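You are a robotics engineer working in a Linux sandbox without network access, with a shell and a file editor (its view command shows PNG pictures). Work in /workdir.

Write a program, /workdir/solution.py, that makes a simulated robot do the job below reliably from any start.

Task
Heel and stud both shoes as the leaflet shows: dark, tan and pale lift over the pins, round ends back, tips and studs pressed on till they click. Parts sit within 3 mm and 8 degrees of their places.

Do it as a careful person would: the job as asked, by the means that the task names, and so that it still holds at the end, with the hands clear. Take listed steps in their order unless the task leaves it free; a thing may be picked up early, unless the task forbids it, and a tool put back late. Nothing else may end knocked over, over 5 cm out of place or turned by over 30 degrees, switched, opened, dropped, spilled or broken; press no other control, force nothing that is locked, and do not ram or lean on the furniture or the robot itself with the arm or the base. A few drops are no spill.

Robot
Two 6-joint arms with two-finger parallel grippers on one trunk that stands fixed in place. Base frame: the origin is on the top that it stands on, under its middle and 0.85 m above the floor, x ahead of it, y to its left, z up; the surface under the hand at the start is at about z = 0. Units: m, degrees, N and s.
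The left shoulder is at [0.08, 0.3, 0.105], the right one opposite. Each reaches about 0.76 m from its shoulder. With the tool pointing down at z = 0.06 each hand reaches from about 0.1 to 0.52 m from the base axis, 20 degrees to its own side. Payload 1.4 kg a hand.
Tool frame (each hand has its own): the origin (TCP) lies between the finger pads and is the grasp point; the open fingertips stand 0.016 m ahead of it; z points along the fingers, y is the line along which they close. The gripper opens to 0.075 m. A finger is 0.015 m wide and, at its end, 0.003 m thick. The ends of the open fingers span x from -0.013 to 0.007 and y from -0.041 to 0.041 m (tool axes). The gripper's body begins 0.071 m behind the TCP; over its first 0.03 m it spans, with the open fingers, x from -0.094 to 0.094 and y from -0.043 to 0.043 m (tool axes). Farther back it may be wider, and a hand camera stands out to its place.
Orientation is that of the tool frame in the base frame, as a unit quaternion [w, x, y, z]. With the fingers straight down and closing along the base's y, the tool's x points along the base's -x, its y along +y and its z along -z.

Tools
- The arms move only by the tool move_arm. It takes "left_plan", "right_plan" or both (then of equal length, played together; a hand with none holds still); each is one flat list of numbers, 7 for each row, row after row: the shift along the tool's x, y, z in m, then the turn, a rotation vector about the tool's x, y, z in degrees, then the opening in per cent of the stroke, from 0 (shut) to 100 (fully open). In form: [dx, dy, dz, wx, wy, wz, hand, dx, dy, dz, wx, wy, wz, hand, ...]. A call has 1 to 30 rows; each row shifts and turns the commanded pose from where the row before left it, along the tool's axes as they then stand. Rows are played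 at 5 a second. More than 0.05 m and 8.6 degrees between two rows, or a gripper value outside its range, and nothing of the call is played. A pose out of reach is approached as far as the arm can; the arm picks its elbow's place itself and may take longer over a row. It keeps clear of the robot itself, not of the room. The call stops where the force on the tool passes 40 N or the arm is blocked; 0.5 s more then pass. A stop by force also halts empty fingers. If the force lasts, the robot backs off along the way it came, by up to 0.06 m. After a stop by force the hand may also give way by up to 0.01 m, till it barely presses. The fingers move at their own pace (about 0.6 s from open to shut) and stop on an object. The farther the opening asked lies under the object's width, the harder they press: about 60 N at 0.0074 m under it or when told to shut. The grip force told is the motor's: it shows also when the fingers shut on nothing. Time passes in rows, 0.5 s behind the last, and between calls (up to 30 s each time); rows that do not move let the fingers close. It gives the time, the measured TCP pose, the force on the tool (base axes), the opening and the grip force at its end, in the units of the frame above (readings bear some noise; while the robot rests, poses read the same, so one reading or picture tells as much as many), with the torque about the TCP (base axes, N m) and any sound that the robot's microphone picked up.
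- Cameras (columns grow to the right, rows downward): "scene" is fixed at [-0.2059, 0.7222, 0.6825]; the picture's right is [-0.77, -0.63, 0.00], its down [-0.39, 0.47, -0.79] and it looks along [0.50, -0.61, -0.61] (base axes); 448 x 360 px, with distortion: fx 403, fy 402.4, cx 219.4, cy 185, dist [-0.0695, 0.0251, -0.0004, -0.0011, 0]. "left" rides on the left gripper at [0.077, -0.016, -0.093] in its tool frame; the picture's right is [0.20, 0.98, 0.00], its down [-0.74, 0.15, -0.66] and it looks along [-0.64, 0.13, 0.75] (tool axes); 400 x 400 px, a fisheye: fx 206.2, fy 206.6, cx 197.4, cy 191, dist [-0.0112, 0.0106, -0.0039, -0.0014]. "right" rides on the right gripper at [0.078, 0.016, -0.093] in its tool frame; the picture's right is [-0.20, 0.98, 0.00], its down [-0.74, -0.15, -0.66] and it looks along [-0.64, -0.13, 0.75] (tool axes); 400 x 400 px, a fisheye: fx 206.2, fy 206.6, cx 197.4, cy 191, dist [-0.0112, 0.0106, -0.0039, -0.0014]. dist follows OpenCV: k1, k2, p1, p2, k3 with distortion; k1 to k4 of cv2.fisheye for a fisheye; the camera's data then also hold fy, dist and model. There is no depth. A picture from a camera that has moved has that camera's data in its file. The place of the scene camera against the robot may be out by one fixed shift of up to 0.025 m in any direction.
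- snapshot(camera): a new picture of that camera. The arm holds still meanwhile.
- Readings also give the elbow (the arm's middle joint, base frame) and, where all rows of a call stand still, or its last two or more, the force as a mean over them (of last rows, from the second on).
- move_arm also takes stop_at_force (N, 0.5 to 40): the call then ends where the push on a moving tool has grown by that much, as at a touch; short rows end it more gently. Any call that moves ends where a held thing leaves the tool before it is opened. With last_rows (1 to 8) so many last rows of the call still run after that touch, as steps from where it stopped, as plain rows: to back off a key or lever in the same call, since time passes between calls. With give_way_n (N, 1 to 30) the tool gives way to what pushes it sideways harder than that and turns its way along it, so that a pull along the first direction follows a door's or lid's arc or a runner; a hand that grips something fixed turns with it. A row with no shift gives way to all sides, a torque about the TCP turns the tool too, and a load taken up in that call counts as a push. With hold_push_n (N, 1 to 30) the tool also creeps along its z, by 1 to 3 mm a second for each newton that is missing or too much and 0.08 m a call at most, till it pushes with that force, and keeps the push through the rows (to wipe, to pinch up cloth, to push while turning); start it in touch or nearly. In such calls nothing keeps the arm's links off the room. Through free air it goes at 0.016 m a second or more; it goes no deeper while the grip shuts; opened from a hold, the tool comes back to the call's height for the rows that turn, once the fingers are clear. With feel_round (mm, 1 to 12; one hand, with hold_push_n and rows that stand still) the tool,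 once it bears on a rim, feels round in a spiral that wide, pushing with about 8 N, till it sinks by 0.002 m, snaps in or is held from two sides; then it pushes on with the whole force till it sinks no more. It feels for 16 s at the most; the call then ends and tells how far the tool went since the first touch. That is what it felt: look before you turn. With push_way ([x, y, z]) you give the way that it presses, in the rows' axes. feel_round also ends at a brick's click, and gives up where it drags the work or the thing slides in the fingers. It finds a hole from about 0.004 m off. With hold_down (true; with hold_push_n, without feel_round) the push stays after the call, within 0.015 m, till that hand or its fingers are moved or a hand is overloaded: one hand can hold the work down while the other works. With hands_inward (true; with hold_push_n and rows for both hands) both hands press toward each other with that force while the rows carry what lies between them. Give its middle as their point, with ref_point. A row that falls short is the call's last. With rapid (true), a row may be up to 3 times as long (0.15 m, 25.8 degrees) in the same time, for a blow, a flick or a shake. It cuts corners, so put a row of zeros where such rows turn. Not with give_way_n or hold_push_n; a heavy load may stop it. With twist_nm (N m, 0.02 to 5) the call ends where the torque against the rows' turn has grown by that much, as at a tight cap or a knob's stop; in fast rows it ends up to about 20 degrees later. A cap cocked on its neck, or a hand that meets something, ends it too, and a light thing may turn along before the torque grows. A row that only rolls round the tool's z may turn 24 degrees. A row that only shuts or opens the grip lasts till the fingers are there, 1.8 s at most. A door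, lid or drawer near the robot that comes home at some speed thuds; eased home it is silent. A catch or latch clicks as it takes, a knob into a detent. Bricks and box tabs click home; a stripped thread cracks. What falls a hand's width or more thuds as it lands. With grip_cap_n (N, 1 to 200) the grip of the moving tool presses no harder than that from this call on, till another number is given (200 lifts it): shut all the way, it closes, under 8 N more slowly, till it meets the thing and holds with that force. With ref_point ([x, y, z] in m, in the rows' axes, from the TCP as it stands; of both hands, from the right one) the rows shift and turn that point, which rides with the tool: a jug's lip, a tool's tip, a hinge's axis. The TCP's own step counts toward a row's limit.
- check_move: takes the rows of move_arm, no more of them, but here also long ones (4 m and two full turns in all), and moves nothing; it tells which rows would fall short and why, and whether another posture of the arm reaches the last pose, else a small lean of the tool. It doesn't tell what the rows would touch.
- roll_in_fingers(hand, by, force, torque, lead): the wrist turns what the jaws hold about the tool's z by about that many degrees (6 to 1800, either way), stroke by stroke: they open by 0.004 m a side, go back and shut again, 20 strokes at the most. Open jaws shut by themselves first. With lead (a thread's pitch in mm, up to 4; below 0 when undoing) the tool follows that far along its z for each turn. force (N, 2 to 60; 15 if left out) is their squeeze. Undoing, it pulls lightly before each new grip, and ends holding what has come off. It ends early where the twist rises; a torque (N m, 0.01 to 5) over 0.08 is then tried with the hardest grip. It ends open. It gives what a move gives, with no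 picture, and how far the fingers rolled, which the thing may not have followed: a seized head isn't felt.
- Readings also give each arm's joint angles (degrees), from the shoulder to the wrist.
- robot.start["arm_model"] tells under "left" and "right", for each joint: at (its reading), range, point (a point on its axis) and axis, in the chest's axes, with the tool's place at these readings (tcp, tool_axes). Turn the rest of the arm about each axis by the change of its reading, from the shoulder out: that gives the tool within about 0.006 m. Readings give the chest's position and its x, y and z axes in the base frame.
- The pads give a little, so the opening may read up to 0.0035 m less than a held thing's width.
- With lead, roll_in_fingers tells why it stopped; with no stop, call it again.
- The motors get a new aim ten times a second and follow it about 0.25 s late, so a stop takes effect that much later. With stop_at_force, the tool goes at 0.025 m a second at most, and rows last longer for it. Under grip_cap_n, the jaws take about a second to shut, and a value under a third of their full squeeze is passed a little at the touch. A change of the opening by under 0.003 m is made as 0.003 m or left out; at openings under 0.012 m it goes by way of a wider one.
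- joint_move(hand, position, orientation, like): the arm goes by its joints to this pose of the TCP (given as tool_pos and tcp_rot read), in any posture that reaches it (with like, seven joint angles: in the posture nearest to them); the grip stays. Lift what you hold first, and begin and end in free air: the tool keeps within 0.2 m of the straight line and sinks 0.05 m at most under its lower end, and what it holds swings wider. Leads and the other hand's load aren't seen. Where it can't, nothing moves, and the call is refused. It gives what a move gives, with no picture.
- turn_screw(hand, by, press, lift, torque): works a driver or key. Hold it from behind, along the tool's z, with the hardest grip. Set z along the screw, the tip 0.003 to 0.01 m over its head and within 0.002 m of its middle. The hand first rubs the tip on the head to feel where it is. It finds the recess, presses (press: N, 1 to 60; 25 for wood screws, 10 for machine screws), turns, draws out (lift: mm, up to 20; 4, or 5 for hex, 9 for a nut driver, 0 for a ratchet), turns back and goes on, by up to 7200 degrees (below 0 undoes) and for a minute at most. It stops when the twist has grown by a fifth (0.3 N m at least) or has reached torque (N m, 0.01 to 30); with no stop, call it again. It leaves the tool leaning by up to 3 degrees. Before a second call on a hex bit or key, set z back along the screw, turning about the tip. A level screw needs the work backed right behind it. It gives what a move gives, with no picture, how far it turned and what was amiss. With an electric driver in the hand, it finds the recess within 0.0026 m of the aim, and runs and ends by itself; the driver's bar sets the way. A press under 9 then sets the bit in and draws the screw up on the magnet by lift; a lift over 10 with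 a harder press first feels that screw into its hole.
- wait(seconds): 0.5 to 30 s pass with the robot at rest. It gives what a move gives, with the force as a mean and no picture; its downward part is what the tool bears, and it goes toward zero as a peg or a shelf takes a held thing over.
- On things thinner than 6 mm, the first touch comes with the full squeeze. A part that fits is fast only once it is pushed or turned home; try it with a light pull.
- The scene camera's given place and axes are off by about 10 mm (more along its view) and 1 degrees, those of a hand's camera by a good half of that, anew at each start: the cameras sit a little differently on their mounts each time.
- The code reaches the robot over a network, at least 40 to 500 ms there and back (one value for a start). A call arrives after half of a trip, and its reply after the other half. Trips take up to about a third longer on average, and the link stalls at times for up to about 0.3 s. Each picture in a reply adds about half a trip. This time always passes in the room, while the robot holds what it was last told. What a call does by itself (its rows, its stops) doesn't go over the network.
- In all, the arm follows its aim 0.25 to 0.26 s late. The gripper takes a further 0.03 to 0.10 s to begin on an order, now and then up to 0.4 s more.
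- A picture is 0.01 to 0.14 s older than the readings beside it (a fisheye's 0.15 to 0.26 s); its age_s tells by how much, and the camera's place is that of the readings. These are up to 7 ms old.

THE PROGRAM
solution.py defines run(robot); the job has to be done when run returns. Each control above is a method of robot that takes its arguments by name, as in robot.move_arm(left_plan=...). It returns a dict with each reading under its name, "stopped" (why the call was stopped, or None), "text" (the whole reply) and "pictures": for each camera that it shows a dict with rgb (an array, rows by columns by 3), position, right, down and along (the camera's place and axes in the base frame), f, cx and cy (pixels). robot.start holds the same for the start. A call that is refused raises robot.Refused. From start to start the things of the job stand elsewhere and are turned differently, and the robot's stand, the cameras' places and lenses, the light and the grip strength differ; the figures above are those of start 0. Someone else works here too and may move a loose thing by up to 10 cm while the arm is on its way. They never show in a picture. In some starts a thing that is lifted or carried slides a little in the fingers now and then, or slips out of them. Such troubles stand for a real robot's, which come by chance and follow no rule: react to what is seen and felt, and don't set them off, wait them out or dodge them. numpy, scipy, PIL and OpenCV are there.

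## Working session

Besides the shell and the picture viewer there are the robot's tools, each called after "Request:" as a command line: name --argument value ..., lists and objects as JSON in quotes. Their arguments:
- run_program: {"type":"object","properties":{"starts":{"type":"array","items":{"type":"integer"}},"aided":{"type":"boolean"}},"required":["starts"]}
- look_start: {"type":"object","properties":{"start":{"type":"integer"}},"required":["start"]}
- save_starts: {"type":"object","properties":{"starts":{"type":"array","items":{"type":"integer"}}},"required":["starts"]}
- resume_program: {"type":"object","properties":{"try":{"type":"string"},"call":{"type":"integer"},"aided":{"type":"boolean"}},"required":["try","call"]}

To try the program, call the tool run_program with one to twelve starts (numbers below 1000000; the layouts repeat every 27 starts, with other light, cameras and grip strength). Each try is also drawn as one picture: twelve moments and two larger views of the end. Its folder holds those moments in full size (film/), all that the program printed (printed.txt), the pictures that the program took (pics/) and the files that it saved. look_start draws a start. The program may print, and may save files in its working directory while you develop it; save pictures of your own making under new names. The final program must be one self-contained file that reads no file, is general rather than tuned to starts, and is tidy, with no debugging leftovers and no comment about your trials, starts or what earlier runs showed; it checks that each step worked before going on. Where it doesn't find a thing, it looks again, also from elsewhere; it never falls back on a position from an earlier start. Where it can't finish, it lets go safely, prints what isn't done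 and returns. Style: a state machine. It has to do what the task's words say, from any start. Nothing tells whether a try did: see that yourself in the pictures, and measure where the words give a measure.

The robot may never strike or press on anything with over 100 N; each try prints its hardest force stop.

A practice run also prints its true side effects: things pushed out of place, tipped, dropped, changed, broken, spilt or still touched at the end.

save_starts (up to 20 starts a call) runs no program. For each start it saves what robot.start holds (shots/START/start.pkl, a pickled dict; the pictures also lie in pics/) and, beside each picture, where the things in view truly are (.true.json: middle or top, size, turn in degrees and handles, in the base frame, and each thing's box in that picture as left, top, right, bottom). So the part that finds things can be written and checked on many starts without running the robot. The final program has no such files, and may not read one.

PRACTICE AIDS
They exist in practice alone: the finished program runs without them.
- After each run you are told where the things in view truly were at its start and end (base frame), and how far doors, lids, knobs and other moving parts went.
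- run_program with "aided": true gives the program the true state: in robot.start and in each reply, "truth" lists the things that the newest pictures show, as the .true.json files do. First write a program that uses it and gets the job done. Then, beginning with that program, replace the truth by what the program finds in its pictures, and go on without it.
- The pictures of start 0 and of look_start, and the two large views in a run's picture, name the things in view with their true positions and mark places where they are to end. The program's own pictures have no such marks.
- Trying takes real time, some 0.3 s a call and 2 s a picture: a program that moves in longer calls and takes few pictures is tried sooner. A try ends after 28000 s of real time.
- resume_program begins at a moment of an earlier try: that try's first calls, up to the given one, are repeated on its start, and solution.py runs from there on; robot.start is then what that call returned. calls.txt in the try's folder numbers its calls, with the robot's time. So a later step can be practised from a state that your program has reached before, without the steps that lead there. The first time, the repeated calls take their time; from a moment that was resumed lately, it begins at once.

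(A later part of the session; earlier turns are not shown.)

```bash
cd /workdir && cat src/g_find.py src/h_arm.py
```

```text
# ---------------------------------------------------------------------------- finding things in a picture

def in_camera(view, T, spread):
    """A pose in the room and its spread there, as a pose and a covariance in the camera's frame."""
    turn = np.kron(np.eye(2), view.pose[:3, :3])
    return inv(view.pose) @ T, turn.T @ np.diag(np.square(spread)) @ turn


def placings(view, shape, poses, shifts, width):
    """The poses, each shifted to where the shape's edges show best, the best first."""
    scored = []
    for T in poses:
        points, _, normals = marks(view, shape, inv(view.pose) @ T)
        if len(points) >= 8:
            few = slice(None, None, len(points) // 50 + 1)
            px = view.project(points[few] + (shifts @ view.pose[:3, :3])[:, None])
            score = edge_score(view, shape, px, normals[few], width)
            scored.append((score.max(), shifted(T, shifts[score.argmax()])))
    return [T for _, T in sorted(scored, key=lambda pair: -pair[0])]


def square(half, pace):
    ticks = np.arange(-half, half + 1, pace)
    return level_grid(ticks, ticks, 0).reshape(-1, 3)


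def heel_kinds(view, T):
    """The kinds of lift or tip that the top face of a part at T looks like."""
    face = np.vstack([f * TIP.rim for f in (0.85, 0.7)] + [np.outer(np.arange(-15, 16, 3), Y)]) + 5 * UP
    colours, seen = view.at(apply(T, face))
    if seen.mean() < 0.5:
        return []
    red, green, blue = typical = np.median(colours[seen], 0)
    if np.percentile(length(colours[seen] - typical), 85) > 0.12 * length(typical) + 0.13 * view.light:
        return []
    if red > 1.39 * green and red * np.sqrt(green / view.light) > 1.5 * blue:
        return [TAN]
    if green > 0.54 * view.light:
        return [PALE] * int(red > 1.25 * blue)
    return [DARK] * int(red > 1.09 * green) + [TIP] * int(0.85 * green < red < 1.3 * green)


def bores_show(view, shape, T):
    for bore in shape.bores:
        middle = bore.mean(0)
        inside, seen = view.at(apply(T, np.vstack([middle, middle + 1.7 * CIRCLE])))
        around = view.at(apply(T, middle + 8 * CIRCLE))[0]
        if seen.all() and inside.sum(1).min() > 0.87 * np.percentile(around.sum(1), 15):
            return False
    return True


class TopView:
    """What lies around a camera as seen from above, at the height of the parts, one cell to the mm."""

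    def __init__(self, view, level):
        self.view, self.level = view, level
        eye, ticks = view.pose[:3, 3], np.arange(-270, 271)
        self.points = level_grid(eye[0] + ticks, eye[1] + ticks, level)
        self.colour, self.seen = view.at(self.points)
        self.seen &= unit(eye - self.points)[..., 2] > 0.45

    def heels(self):
        """Shapes and poses of the lifts and tips, from their pairs of holes or as dark patches."""
        view, grey = self.view, self.colour.mean(2)
        hollow = 1 - grey / np.maximum(morph(grey, cv2.MORPH_CLOSE, 13), 1)
        holes = peaks(hollow * (depth_in(self.seen) > 7), 0.17, 8)
        guesses = [((holes[a] + holes[b]) / 2, bearing(holes[a] - holes[b]) + np.array([0, 180]))
                   for a, b in sorted(cKDTree(holes).query_pairs(26.5)) if length(holes[a] - holes[b]) > 19.5]
        for shade in (self.colour[..., 2], tint(self.colour), 1.7 * tint(self.colour)):
            dark = depth_in(morph(self.seen & (shade < 0.5 * view.light), cv2.MORPH_CLOSE, 9))
            guesses += [(cell, np.arange(0, 360, 15)) for cell in peaks(dark, 16, 30) if dark[tuple(cell)] < 40
                        and all(length(cell - other) > 5 or len(yaws) == 2 for other, yaws in guesses)]
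        found = []
        for cell, yaws in guesses:
            centre = self.points[0, 0] + [*cell, -5]
            if all(length(centre - T[:3, 3]) > 25 for _, T in found):
                fits = [fit for shape in heel_kinds(view, pose(0.8 * np.eye(3), centre + UP))
                        for fit in self.heel_fits(shape, centre, yaws)]
                if fits:
                    fit = max(fits, key=lambda fit: fit.count * (2 - 1 / fit.share))
                    found.append((fit.shape, view.pose @ fit.Z))
        return found

    def heel_fits(self, shape, centre, yaws):
        view, tried = self.view, []
        for T in placings(view, shape, [pose(rot(UP * yaw), centre) for yaw in yaws], square(6, 2), 1.5):
            if all(angle(T[:3, 0], other) > 50 for other in tried):
                tried.append(T[:3, 0])
                fit = Sighting(view, shape, *in_camera(view, T, [4, 4, 6, 5, 5, 7]))
                T = view.pose @ fit.Z
                if (fit.share > 0.75 and fit.count > 28 and -20 < T[2, 3] - self.level < 12
                        and shape in heel_kinds(view, T) and bores_show(view, shape, T)):
                    yield fit

    def studs(self):
        """Outlines of the black patches that have a stud's size and stand out from the ground."""
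        light = self.view.light
        neutral = self.colour[..., 1] - self.colour[..., 0] < 0.06 * light
        black = np.clip((0.55 - tint(self.colour) / light) / 0.15, 0, 1) * neutral * self.seen
        black = morph(black.astype(np.float32), cv2.MORPH_CLOSE, 7)
        found = []
        for cell in peaks(cv2.GaussianBlur(black, (0, 0), 3.5) - cv2.GaussianBlur(black, (0, 0), 10), 0.27, 12):
            point = self.points[tuple(cell)]
            colours, seen = self.view.at(point + 18 * CIRCLE)
            if seen.sum() >= 9 and (seen & (tint(colours) > 0.7 * light)).sum() >= 5:
                outline = Outline(self.view, self.view.pose, point)
                if outline.round and all(length(outline.centre - other.centre) > 10 for other in found):
                    found.append(outline)
        return found


class Outline:
    """A stud's silhouette in one picture, and how well it suits each way that the stem may point.

    The picture is laid, in mm, on a plane that faces the camera and goes through the guessed centre.
    """
    RISE = np.linspace(-1, 1, 900)
    AXES = compass(137.508 * np.arange(900)) * np.sqrt(1 - RISE ** 2)[:, None] + np.outer(RISE, UP)
    SPOKES = compass(np.arange(0, 360, 10))[:, :2]
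    FACE = level_grid(np.arange(-9, 10), np.arange(-9, 10), 0).reshape(-1, 3)[:, :2]

    def __init__(self, view, camera, centre, reach=3):
        self.view, self.camera = view, camera
        self.face(centre)
        shifts = square(reach, 1)[:, :2]
        rings = [np.nan_to_num(np.clip(self.shade(shifts[:, None] + r * self.SPOKES), 0.35, 0.7), nan=0.5).mean(1)
                 for r in (3, 6, 13)]
        self.face(centre + shifts[(2 * rings[2] - rings[1] - rings[0] - 0.002 * length(shifts)).argmax()] @ self.plane)
        rim = self.rim()
        self.agreed = 0
        if len(rim) >= 10:
            self.fit(rim)
        self.round = self.agreed >= 19 and self.agreed > 0.68 * len(rim)

    def face(self, centre):
        self.centre, self.eye = centre, self.camera[:3, 3]
        self.toward = unit(self.eye - centre)
        across = unit(np.cross(self.camera[:3, 1], self.toward))
        self.plane = np.array([across, np.cross(self.toward, across)])

    def shade(self, places):
        """Tint at places of the plane as a share of the light; not a number where the view is blocked."""
        px = self.view.project(apply(inv(self.camera), self.centre + places @ self.plane))
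        return np.where(self.view.within(px), tint(self.view.sample(px)) / self.view.light, np.nan)

    def rim(self):
        radii = np.arange(0.5, 15, 0.25)
        shade = self.shade(self.SPOKES[:, None] * radii[:, None])
        inner, radii = shade[:, 5:-6], radii[8:-3]
        step = np.nan_to_num((shade[:, 11:] - inner) * (shade[:, :-11] < 0.55))
        peak = (step >= np.roll(step, 1, 1)) & (step >= np.roll(step, -1, 1))
        worth = np.minimum(step / np.fmax(inner, 0.02), 1) * (radii + 12) * peak
        i, k = np.arange(len(step)), np.clip(worth.argmax(1), 1, len(radii) - 2)
        a, b, c = step[i, k - 1], step[i, k], step[i, k + 1]
        found = (b > 0.06) & (a > 0) & (c > 0) & peak[i, k]
        return (self.SPOKES * (radii[k] + 0.125 * (a - c) / np.minimum(a - 2 * b + c, -1e-6))[:, None])[found]

    def fit(self, rim):
        lean = self.AXES @ self.plane.T
        along = np.abs(lean @ self.SPOKES.T)
        support = 8.4 * np.sqrt(np.maximum(1 - along ** 2, 0)) + 3.9 * along + 0.35

        def beyond(points):
            return (points - state[:, None, :2]) @ self.SPOKES.T - support[:, None]

        state = np.zeros((len(self.AXES), 3))
        for scale in (2.0, 1.0, 0.5, 0.4):
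            excess = beyond(rim)
            J = np.dstack([self.SPOKES[excess.argmax(2)], np.ones(excess.shape[:2])])
            error = excess.max(2) - state[:, 2:]
            weighted = (J / (1 + (error[..., None] / scale) ** 2)).transpose(0, 2, 1)
            prior = np.diag([0.01, 0.01, 2])
            state += np.linalg.solve(weighted @ J + prior, weighted @ error[..., None] - prior @ state[..., None])[..., 0]
        error = beyond(rim).max(2) - state[:, 2:]
        self.strays, self.swell = (np.abs(error) > 0.5).sum(1), state[:, 2]
        self.agreed = len(rim) - self.strays.min()
        self.centres = self.centre + state[:, :2] @ self.plane
        shade = self.shade(self.FACE)
        inside = (beyond(self.FACE).max(2) < -1.3) & np.isfinite(shade)
        bright = np.nan_to_num(np.clip((shade - np.nanpercentile(shade, 35) - 0.17) / 0.15, 0, 1))
        places = self.FACE - state[:, None, :2]
        height = np.clip((places @ lean[..., None])[..., 0] / (length(lean)[:, None] ** 2 + 1e-6), 4.5, 11.5)
        stem = np.clip(3.3 - length(places - height[..., None] * lean[:, None]), 0, 1) * (self.AXES @ self.toward > 0)[:, None]
        self.cost = (np.log1p(np.minimum((error / 0.35) ** 2, 8)).sum(1) + (self.swell / 0.4) ** 2
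                     + (inside * (0.6 * bright * (1 - stem) + 0.2 * stem * (1 - bright))).sum(1))

    @classmethod
    def weights(cls, cost):
        """Weights of the axes around the best one."""
        near = cls.AXES @ cls.AXES[cost.argmin()] > np.cos(28 * RAD)
        weights = np.exp((cost.min() - cost) / 2) * near
        return weights / weights.sum()

    def information(self, weights, by_size):
        """The centre that this picture gives for weighted axes, with the inverse of its covariance."""
        centre = weights @ self.centres
        distance, along = length(self.eye - centre), np.outer(self.toward, self.toward)
        noise = 0.25 + (36 - self.agreed) / 50 + (weights @ self.strays / 12) ** 2
        centre = centre + self.toward * distance * (weights @ self.swell) / 9.5
        return centre, (np.eye(3) - along) / noise ** 2 + by_size * along / (distance ** 2 / 2000) ** 2


def stud_pose(centre, stem):
    """The pose of a stud whose stem points this way."""
    swing = np.cross(-UP, stem)
    return pose(rot(unit(swing + 1e-9 * X) * angle(-UP, stem)), centre)

# ---------------------------------------------------------------------------- moving an arm

class Stopped(Exception):
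    """A move ended before its last row."""

    @property
    def struck(self):
        return 'force' in str(self) or 'blocked' in str(self)


class Arm:
    """One arm with its camera.  The joints are soft, so aims lead the wanted readings by their friction."""
    LAG, LAG_PER_LOAD = np.array([[0.22, 0.19, 0.15, 0.36, 0.26, 0.27], [0, 0.08, 0.1, 0.26, 1.2, 0]])
    GIVE = 1 / np.array([64, 64, 64, 8, 8, 8]) / RAD
    ROW_SHIFT, ROW_TURN = 45.0, 8.2

    def __init__(self, robot, side):
        self.robot, self.side = robot, side
        self.chain = Chain(side)
        self.belief = Belief(self.chain)
        self.friction = np.ones(6)
        self.q, self.way = None, np.zeros(6)
        self.grip, self.clicks = Hand.STROKE, 0
        self.read(robot.start)
        told = (inv(self.chain.fk(self.q)) @ View(robot.start['pictures'][side]).read)[:3, 3]
        if length(told - self.chain.camera[:3, 3]) > 2.5:
            self.chain.camera[:3, 3] = told
        self.aim, self.trail = self.q.copy(), [self.q.copy()]

    @property
    def tool(self):
        return self.belief.tool(self.q, self.way)

    @property
    def camera(self):
        return self.tool @ self.belief.mount()

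    def read(self, reply):
        w, x, y, z = reply[self.side + '_tcp_rot']
        place = np.asarray(reply[self.side + '_tool_pos']) * 1000
        self.update(self.chain.ik(pose(Rotation.from_quat([x, y, z, w]).as_matrix(), place), True))
        self.opening = reply[self.side + '_opening'] * 1000
        self.clicks += 'snap' in str(reply.get('heard'))
        self.clock = reply['clock']

    def update(self, q):
        if self.q is not None:
            travel = np.where(np.abs(q - self.q) > 0.1, q - self.q, 0)
            self.way = np.clip(self.way + travel / 0.17, -1, 1)
            self.belief.wander(travel)
        self.q = q

    def look(self):
        """Take a picture, and another if the arm had not yet come to rest."""
        for _ in range(3):
            view, before = View(self.robot.snapshot(camera=self.side)['pictures'][self.side]), self.q
            self.update(self.chain.ik(view.read @ inv(self.chain.camera), True))
            if np.abs(self.q - before).max() < 0.6:
                break
        view.pose = self.camera
        for finger in Hand.fingers(self.opening):
            view.free &= ~view.cover(apply(inv(self.belief.mount()), finger), 2)
        return view

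    def plan(self, aims):
        poses = [self.chain.fk(q) for q in aims]
        steps = [inv(before) @ after for before, after in zip(poses, poses[1:])]
        return [float(value) for step in steps
                for value in (*step[:3, 3] / 1000, *rotvec(step[:3, :3]), 100 * self.grip / Hand.STROKE)]

    def play(self, aims, grip=None, **options):
        """Command these joint angles, one a row, and an opening in mm."""
        self.grip = self.grip if grip is None else float(np.clip(grip, 0, Hand.STROKE))
        aims = self.ramp([self.aim, *aims], self.ROW_SHIFT + 4, self.ROW_TURN + 0.3)
        for first in range(0, len(aims), 30):
            rows = [self.aim, *aims[first:first + 30]]
            reply = self.robot.move_arm(**{self.side + '_plan': self.plan(rows)}, **options)
            self.read(reply)
            short = 'out of reach' in reply['text']
            done = np.argmin(length(np.array(rows) - self.q)) if reply['stopped'] or short else len(rows)
            self.aim = self.q.copy() if reply['stopped'] or short else rows[-1]
            self.trail = self.trail[-90:] + rows[1:done]
            if short and not reply['stopped']:
                self.anchor()
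            if reply['stopped'] or short and len(rows) > 2:
                raise Stopped(reply['stopped'] or 'fell short')

    def retreat(self, far):
        """Go back along the way that the arm came, till the tool is this far from here."""
        here, back = self.chain.fk(self.q)[:3, 3], [self.aim]
        while self.trail and length(self.chain.fk(back[-1])[:3, 3] - here) < far:
            back.append(self.trail.pop())
        trail = list(self.trail)
        try:
            self.play(back)
        finally:
            self.trail = trail

    def ramp(self, corners, shift=ROW_SHIFT, turn=ROW_TURN):
        """Joint angles that lead through the corners in steps no longer than given, without the first."""
        rows = []
        for a, b in zip(corners, corners[1:]):
            count = 1
            while True:
                poses = [self.chain.fk(q) for q in np.linspace(a, b, count + 1)]
                steps = np.array([difference(T, S) for S, T in zip(poses, poses[1:])])
                excess = max(length(steps[:, :3]).max() / shift, length(steps[:, 3:]).max() / turn)
                if excess <= 1:
                    break
                count = max(count + 1, int(count * excess))
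            rows += list(np.linspace(a, b, count + 1)[1:])
        return rows

    def follow(self, path, grip=None):
        """Make the readings follow a path of joint angles, and come to rest at its end."""
        last, way, lead, aims = self.q, self.way, self.aim - self.q, []
        usual = self.LAG + self.LAG_PER_LOAD * np.abs(self.chain.weight(path[-1]))
        least, spare = self.friction * usual, 0.6 * (np.abs(path[-1] - self.q).max() < 2.5)
        lag = np.clip(lead, [-least - spare, least], [-least, least + spare])
        for q in path:
            turning = np.abs(q - last) > 0.12
            way = np.where(turning, np.sign(q - last), way)
            last = np.where(turning, q, last)
            lead = np.where(turning, np.where(way > 0, lag[1], lag[0]), lead)
            aims.append(last + lead - self.belief.x[Belief.PLAY] * way * (last != self.q))
        start = self.q
        self.play(aims + aims[-1:], grip)
        seen = np.clip(way * (self.aim - self.q) / usual, 0.2, 1.9)
        self.friction += 0.1 * (seen - self.friction) * ((path[-1] - start) * way > 1)
        self.way = way

    def line(self, T, pace, start=None):
        """Joint angles along the straight way to the true tool pose T."""
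        start = self.tool if start is None else start
        d = difference(T, start)
        count = int(max(length(d[:3]) / pace, length(d[3:]) / 7)) + 1
        path = [self.belief.joints(moved(start, d * (k + 1) / count)) for k in range(count)]
        return [np.clip(q, Chain.LOW + 2, Chain.HIGH - 2) for q in path if q is not None] or [self.q]

    def steer(self, T, pace=12.0, grip=None):
        self.follow(self.line(T, pace), grip)

    def anchor(self):
        """Tie the commanded pose, which drifts from call to call, to the aim again."""
        T, before = self.chain.fk(self.aim), self.q
        x, y, z, w = Rotation.from_matrix(T[:3, :3]).as_quat()
        with suppress(self.robot.Refused):
            self.read(self.robot.joint_move(hand=self.side, position=(T[:3, 3] / 1000).tolist(),
                                            orientation=[w, x, y, z]))
        if np.abs(self.q - before).max() > 0.6:
            self.read(self.robot.wait(seconds=0.5))

    def allows(self, poses):
        """Whether the robot would let the tool pass through these true poses."""
        path = [self.aim] + [self.belief.joints(T) for T in poses]
        if any(q is None for q in path):
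            return False
        plan = self.plan([path[0], *np.linspace(path[0], path[1], 4)[1:], *path[2:]])
        try:
            text = self.robot.check_move(**{self.side + '_plan': plan})['text']
        except self.robot.Refused:
            return True
        return not any(f'row {row}:' in text for row in range(3, 3 + len(poses)))

    def pushing(self, q, at, force):
        """The aim that makes the tool point `at` push with a force while the joints stand at q."""
        return q + self.GIVE * self.chain.torques(q, at, force)

    def rise(self, height, pace=15.0, grip=None):
        """Go up or down.  An arm that is nearly stretched draws in as it rises."""
        inward = unit((self.chain.base - self.tool[:3, 3]) * [1, 1, 0])
        for share in (0, 0.25, 0.5):
            T = shifted(self.tool, height * UP + share * max(height, 0) * inward)
            q = self.belief.joints(T)
            if q is not None and q[2] > 33:
                break
        self.steer(T, pace, grip)

    def wobble(self, at, down, around):
        """Bear down on the tool point `at` while a sideways force goes round, swelling and fading."""
        forces = [around * min(1, (k + 1) / 4, (12 - k) / 4) * compass(72 * k) - down * UP for k in range(13)]
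        self.play([self.pushing(self.q, at, force) for force in forces])

    def press(self, at, most):
        """Press down on the tool point `at`, harder and harder till a click is heard, and ease off."""
        q, clicks = self.q.copy(), self.clicks
        try:
            for force in np.linspace(most / 2, most, 3):
                self.play(self.ramp([self.aim, self.pushing(q, at, -force * UP)], 15, 4))
                if self.clicks > clicks:
                    break
        except Stopped:
            return
        self.play(self.ramp([self.aim, self.pushing(q, at, -2 * UP)], 25, 6))

    def fingers(self, opening, **options):
        self.play([self.aim], opening, **options)
```

```bash
cd /workdir && cat src/i_bench.py
```

```text
# ---------------------------------------------------------------------------- what is in an arm's way

class Part:
    """A loose part and what is known about it."""

    def __init__(self, shape, T):
        self.shape, self.T = shape, T
        self.seen, self.plain = 1, True
        self.failures, self.bad_grips = 0, []
        self.outline, self.evidence, self.ceiling = None, 0, np.inf

    @property
    def middle(self):
        return apply(self.T, self.shape.middle)

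    @property
    def on_shoe(self):
        return self.T[2, 3] > 80

    def overlaps(self, other):
        return length((self.middle - other.middle)[:2]) < self.shape.radius

    def distance(self, points):
        if self.shape is STUD:
            return length(points - self.middle) - 11
        return box_distance(apply(inv(self.T), points), self.shape.low - 5 * UP, self.shape.high + 5 * UP)


class Ground:
    """Map of heights, from colours: bare wood, pale boards, what lies on those, and other things.

    Other things count as low at their rims and as tall farther in; so does what has not been seen.
    The leaflet, ahead on the left, leans back.  The green eyelet press is known by its build:
    PRESS holds its base, table, ram, head, column and lever as boxes, from the base's near corner.
    """
    PITCH = 2
    TOPS, SLOPES = np.array([[8, 0], [18, 0], [40, 0], [900, 0], [900, 0.45]]).T[..., None]
    PRESS = np.array([[0, -120, -20, 238, 0, 21], [16, -112, 0, 116, -8, 43], [53, -72, 0, 77, -48, 215],
                      [42, -85, 106, 238, -35, 174], [148, -87, 0, 225, -33, 205], [75, -78, 170, 170, -42, 255],
                      [-10, -78, 222, 75, -42, 315], [-125, -80, 280, -10, -40, 395]])

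    def __init__(self, open_corners):
        self.points = level_grid(np.arange(-100, 760, self.PITCH), np.arange(-760, 760, self.PITCH), 8)
        size = self.points.shape[:2]
        self.warmth, self.weight, self.green = np.zeros(size), np.zeros(size), np.zeros(size, bool)
        self.footprints = np.zeros(size, np.uint8)
        self.corners = list(open_corners)
        self.open = self.within(self.corners, 45)
        self.rebuild([])

    def cells(self, points):
        cells = np.round((np.asarray(points)[..., :2] - self.points[0, 0, :2]) / self.PITCH).astype(int)
        return np.clip(cells, 0, np.array(self.points.shape[:2]) - 1)

    def within(self, corners, margin):
        mask = np.zeros(self.points.shape[:2], np.uint8)
        cv2.fillConvexPoly(mask, cv2.convexHull(self.cells(corners)[:, ::-1].astype(np.int32)), 1)
        return self.PITCH * depth_in(mask == 0) <= margin

    def excuse(self, T, box, margin):
        """Leave a box at pose T, whose form is known, and its shadow out of the map."""
        self.footprints |= self.within(apply(T, list(product(*box.T))), margin)

    def add(self, view):
        colour, seen = view.at(self.points)
        red, green, blue = np.moveaxis(colour, -1, 0)
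        warmth = (red - blue) / (green + 1)
        steepness = unit(view.pose[:3, 3] - self.points)[..., 2]
        plain = seen & (steepness > 0.45) & (green > 0.45 * view.light) & (red > 0.92 * green) & (warmth < 0.8)
        self.weight += plain * steepness ** 10
        self.warmth += plain * steepness ** 10 * warmth
        self.green |= seen & (steepness > 0.45) & (green > 1.35 * red) & (green > 0.2 * view.light)

    def find_press(self):
        """The corner of the press's base that points to the robot's middle, or None."""
        green = morph(self.green & (self.weight == 0) & (self.points[..., 1] < -350), cv2.MORPH_OPEN, 3)
        if green.sum() > 600:
            groups = cv2.connectedComponents(morph(green, cv2.MORPH_DILATE, 15).view(np.uint8))[1] * green
            x, y, _ = self.points[groups == np.bincount(groups[green]).argmax()].T
            edge = np.percentile(y, 97)
            corner = np.sort(x[y > edge - 40])[5]
            return np.array([corner, np.sort(y[x < corner + 120])[-12], 0])

    def board(self, warmth, near):
        """Masks of the pale patches with a sharp rim, and of the rectangle round the largest group of them."""
        values, split = warmth[near], 0.33
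        for _ in range(5):
            if (values < split).any() and (values > split).any():
                split = (np.percentile(values[values < split], 30) + np.median(values[values > split])) / 2
        patches = cv2.connectedComponents(morph(near & (warmth < split), cv2.MORPH_OPEN, 5).view(np.uint8))[1]
        pale = np.zeros_like(near)
        for patch in sorted((patches == k + 1 for k in range(patches.max())), key=lambda patch: -patch.sum()):
            rim, level = morph(patch, cv2.MORPH_DILATE, 9) & near & (warmth > split), np.median(warmth[patch])
            if (patch.sum() > 120 and rim.any() and np.median(warmth[rim]) > level + 0.13
                    and abs(level - np.median(warmth[pale if pale.any() else patch])) < 0.05):
                pale |= patch
        if not pale.any():
            return pale, pale
        groups = cv2.connectedComponents(morph(pale, cv2.MORPH_DILATE, 25).view(np.uint8))[1] * pale
        members = self.points[groups == np.bincount(groups[pale]).argmax(), :2]
        return pale, self.within(cv2.boxPoints(cv2.minAreaRect(members.astype(np.float32))), 0)

    def rebuild(self, parts):
        for part in parts:
            radius = int((part.shape.radius + 6) / self.PITCH)
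            cv2.circle(self.footprints, self.cells(part.middle)[::-1].tolist(), radius, 1, -1)
        self.corners += [part.middle[:2] for part in parts if part.seen > 1]
        plain, footprints = self.weight > 0, self.footprints > 0
        warmth = self.warmth / (self.weight + 1e-9)
        pale, board = self.board(warmth, self.within(self.corners, 45) & (self.weight > 0.02))
        level = np.median(warmth[pale]) if pale.any() else 0.15
        cold, wood = plain & (warmth < level + 0.1), morph(plain & (warmth > level + 0.06), cv2.MORPH_OPEN, 5)
        groups = cv2.connectedComponents(wood.view(np.uint8))[1]
        other = ~(board | wood & np.isin(groups, groups[self.open]))
        self.press = self.find_press()
        if self.press is not None:
            other &= ~self.within(self.press[:2] + [[-5, 5], [245, 5], [245, -140], [-5, -140]], 6)
        tall = (self.PITCH * depth_in(other) > 22) & ~self.open & ~footprints
        x, y = self.points[..., 0], self.points[..., 1]
        leaflet = tall & (x > 420) & (y > 60) & (y < 520)
        other = morph(other & ~footprints, cv2.MORPH_OPEN, 9)
        raised = morph(board & ~cold & ~footprints, cv2.MORPH_OPEN, 7)
        self.fields = self.PITCH * np.array([depth_in(~solid) - depth_in(solid)
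                                             for solid in (board, raised, other, tall & ~leaflet, leaflet)])

    def beside(self, points):
        """Level distances of points from the solids of each height."""
        cells = self.cells(points)
        return self.fields[:, cells[..., 0], cells[..., 1]]

    def distance(self, points, floor):
        """Distance of points from the table and from all that is higher than `floor` for each."""
        z = points[:, 2]
        beside = self.beside(points) + self.SLOPES * np.maximum(z - 40, 0)
        above = z - self.TOPS
        distance = np.hypot(np.maximum(beside, 0), np.maximum(above, 0)) + np.minimum(np.maximum(beside, above), 0)
        distance = np.minimum(np.where(self.TOPS > floor, distance, 99).min(0), np.where(floor < 0, z, 99))
        return np.minimum(distance, self.from_press(points))

    def from_press(self, points):
        if self.press is None:
            return np.full(len(points), 999.0)
        return box_distance(points[:, None] - self.press, self.PRESS[:, :3], self.PRESS[:, 3:]).min(1)


class Bench:
    """The table as one arm knows it, and that arm's ways over it."""
    PLATE = np.array([[20, 208, -20], [104, 392, 10]])

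    def __init__(self, arm, jack):
        self.arm, self.jack = arm, jack
        self.parts, self.bumps, self.to_jack = [], [], None
        self.ground = Ground([corner[:2] * [1, side] for corner in (arm.chain.base, arm.tool[:3, 3]) for side in (1, -1)])

    def mark_known(self):
        belief = self.arm.belief
        self.ground.excuse(belief.thing(Belief.JACK), Jack.BASE, 28)
        self.ground.excuse(belief.stand(), self.PLATE * [1, self.arm.chain.sign, 1], 15)

    def strike(self, part):
        """Take a part off the list, and with it any entry for the same place."""
        self.parts = [other for other in self.parts if not part.overlaps(other)]

    def enter(self, part):
        self.strike(part)
        self.parts.append(part)

    def distance(self, points, but=None):
        """Distance of points from the robot's stand, the jack and the parts but one."""
        folded = apply(inv(self.arm.belief.stand()), points)
        folded[..., 1] = np.abs(folded[..., 1])
        distances = [column_distance(folded, [-30, 0], 40, 900), column_distance(folded, [60, 300], 45, 150),
                     box_distance(folded, *self.PLATE)]
        if self.to_jack is None:
            distances.append(box_distance(points, [60, -180, 0], [480, 220, 150]))
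        else:
            distances.append(self.jack.distance(apply(self.to_jack, points)))
        return np.min(distances + [part.distance(points) for part in self.parts if part is not but], 0)

    def gaps(self, q, opening, but=None, load=(), floor=-1):
        """Room left round each ball of the hand and its load.  Fingertips may touch what is under `floor`."""
        chain, belief = self.arm.chain, self.arm.belief
        centres, radii = Hand.balls(opening, chain.sign)
        centres, radii = np.vstack([centres, *load]), np.r_[radii, np.full(len(load), 4)]
        T, joints, _ = chain.links(q + belief.x[Belief.OFFSET])
        motor = joints[4] + 55 * unit((joints[3] - joints[1]) * [1, 1, 0]) - 10 * UP
        points = apply(belief.stand(), np.vstack([apply(T, centres), joints[3:5], motor, 0.7 * joints[3] + 0.3 * joints[2]]))
        floors = np.r_[np.where(centres[:, 2] > -10, floor, -1), -1, -1, -1, -1]
        gaps = np.minimum(self.distance(points, but), self.ground.distance(points, floors)) - np.r_[radii, 45, 45, 40, 40]
        spans = length((apply(T, [[-44, 0, -80], chain.camera[:3, 3]]) - chain.base)[:, :2])
        bumps = [4 * (np.abs(q - bump)[:4].max() - 5) for bump in self.bumps]
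        return np.r_[gaps, (spans - [143, 90]) / 2, bumps]

    def cost(self, T, opening, but=None, floor=-1, load=()):
        """How bad a tool pose is: infinite out of reach, large where the hand comes near things."""
        q = self.arm.belief.joints(T)
        margin = self.arm.chain.margin(q)
        if margin < 1:
            return np.inf
        lack = np.maximum(-self.gaps(q, opening, but, load, floor), 0)
        strain = 2 * max(7 - margin, 0) + 40 * max(3 - margin, 0) ** 2 + (q[5] / 60) ** 2
        return lack.max() ** 2 + lack.sum() / 4 + strain

    def spots(self, part):
        """A few places, well apart, with flat and free ground for a part and room for the hand."""
        room = part.shape.radius + 14
        points = self.ground.points[::5, ::5].reshape(-1, 3)
        offset = points - self.arm.chain.base
        points = points[(abs(length(offset[:, :2]) - 275) < 85) & (offset[:, 0] > 90)]
        board, *higher = self.ground.beside(points)
        points[:, 2] = 8 * (board < 0)
        things = [self.distance(points + height * UP, part) for height in (8, 70, 120)]
        free = np.min([abs(board), *higher, *things, self.ground.from_press(points)], 0)
        rank = (length(points - part.middle) / 20 + 5 * np.maximum(room - free, 0) - np.minimum(free, 2.5 * room) / 3
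                + np.maximum(np.abs(points[:, 1]) - 330, 0) / 5 + np.maximum(110 - things[2], 0) / 5)
        spots = []
        for k in np.argsort(rank)[:600]:
            if len(spots) < 5 and free[k] > 0.62 * room and all(length(points[k] - other) > 70 for other in spots):
                spots.append(points[k])
        return spots

    def way_up(self, T, height, aside):
        """Joint angles that lead from a pose up to a height, and this far toward the middle of the arm's side."""
        toward = unit((self.arm.chain.base + 200 * X - T[:3, 3]) * [1, 1, 0])
        step = aside * toward + max(height - T[2, 3], 0) * UP
        return self.arm.line(shifted(T, step), 30, T) if length(step) > 3 else []

    def routes(self, T, goal):
        """Yield ways to a pose, the plainest first: how far each goes round, and its rise, crossing and fall."""
        for swing, aside, height in product((0, -0.4, 0.4), (0, 70, 130), (0, 50, 75, 105, 140, 175, 200, 225, 250)):
            rise = [self.arm.q, *self.way_up(self.arm.tool, height, aside)]
            fall = [goal, *self.way_up(T, height, aside)][::-1]
            corner = rise[-1] + (fall[0] - rise[-1]) * (0.5 + swing * np.array([1, -1, -1, -1, -1, 0]))
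            across = self.arm.ramp([rise[-1], corner, fall[0]] if swing else [rise[-1], fall[0]])
            yield (height + aside) / 10 + 50 * abs(swing), rise, across, fall

    def travel(self, T, grip=None, load=()):
        """Go to T: up, across at the lowest height that is clear, and down."""
        arm = self.arm
        goal = arm.belief.joints(T)
        if arm.chain.margin(goal) < -8:
            raise Stopped('out of reach')
        goal, opening = np.clip(goal, Chain.LOW + 1.5, Chain.HIGH - 1.5), max(arm.opening, grip or 0)

        def lack(path):
            return np.array([max(10 - self.gaps(q, opening, load=load).min(), 0) for q in path])

        routes, at_ends = [], lack([arm.q, goal]).max()
        for detour, rise, across, fall in self.routes(T, goal):
            halfway = (np.array([rise[-1], *across[:-1]]) + across) / 2
            middle, ends = lack([rise[-1], *across, *halfway]), lack(rise + fall)
            clear = not middle.any() and ends.max() < at_ends + 1
            routes.append((0 if clear else middle @ middle + ends @ ends + detour,
                           max(*middle, *ends), rise + across + fall[1:]))
            if clear:
                break
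        _, worst, path = min(routes, key=lambda route: route[0])
        if worst > max(at_ends, 10) + 5:
            raise Stopped('no clear way')
        try:
            arm.follow(path[1:-1] + [goal + 0.3 * (path[-2] - goal), goal], grip)
        except Stopped as stop:
            self.bumps += [arm.q] * stop.struck
            raise
        arm.anchor()
        if np.abs(arm.q - goal).max() > 6:
            arm.aim = arm.q.copy()
            raise Stopped('fell short')
```

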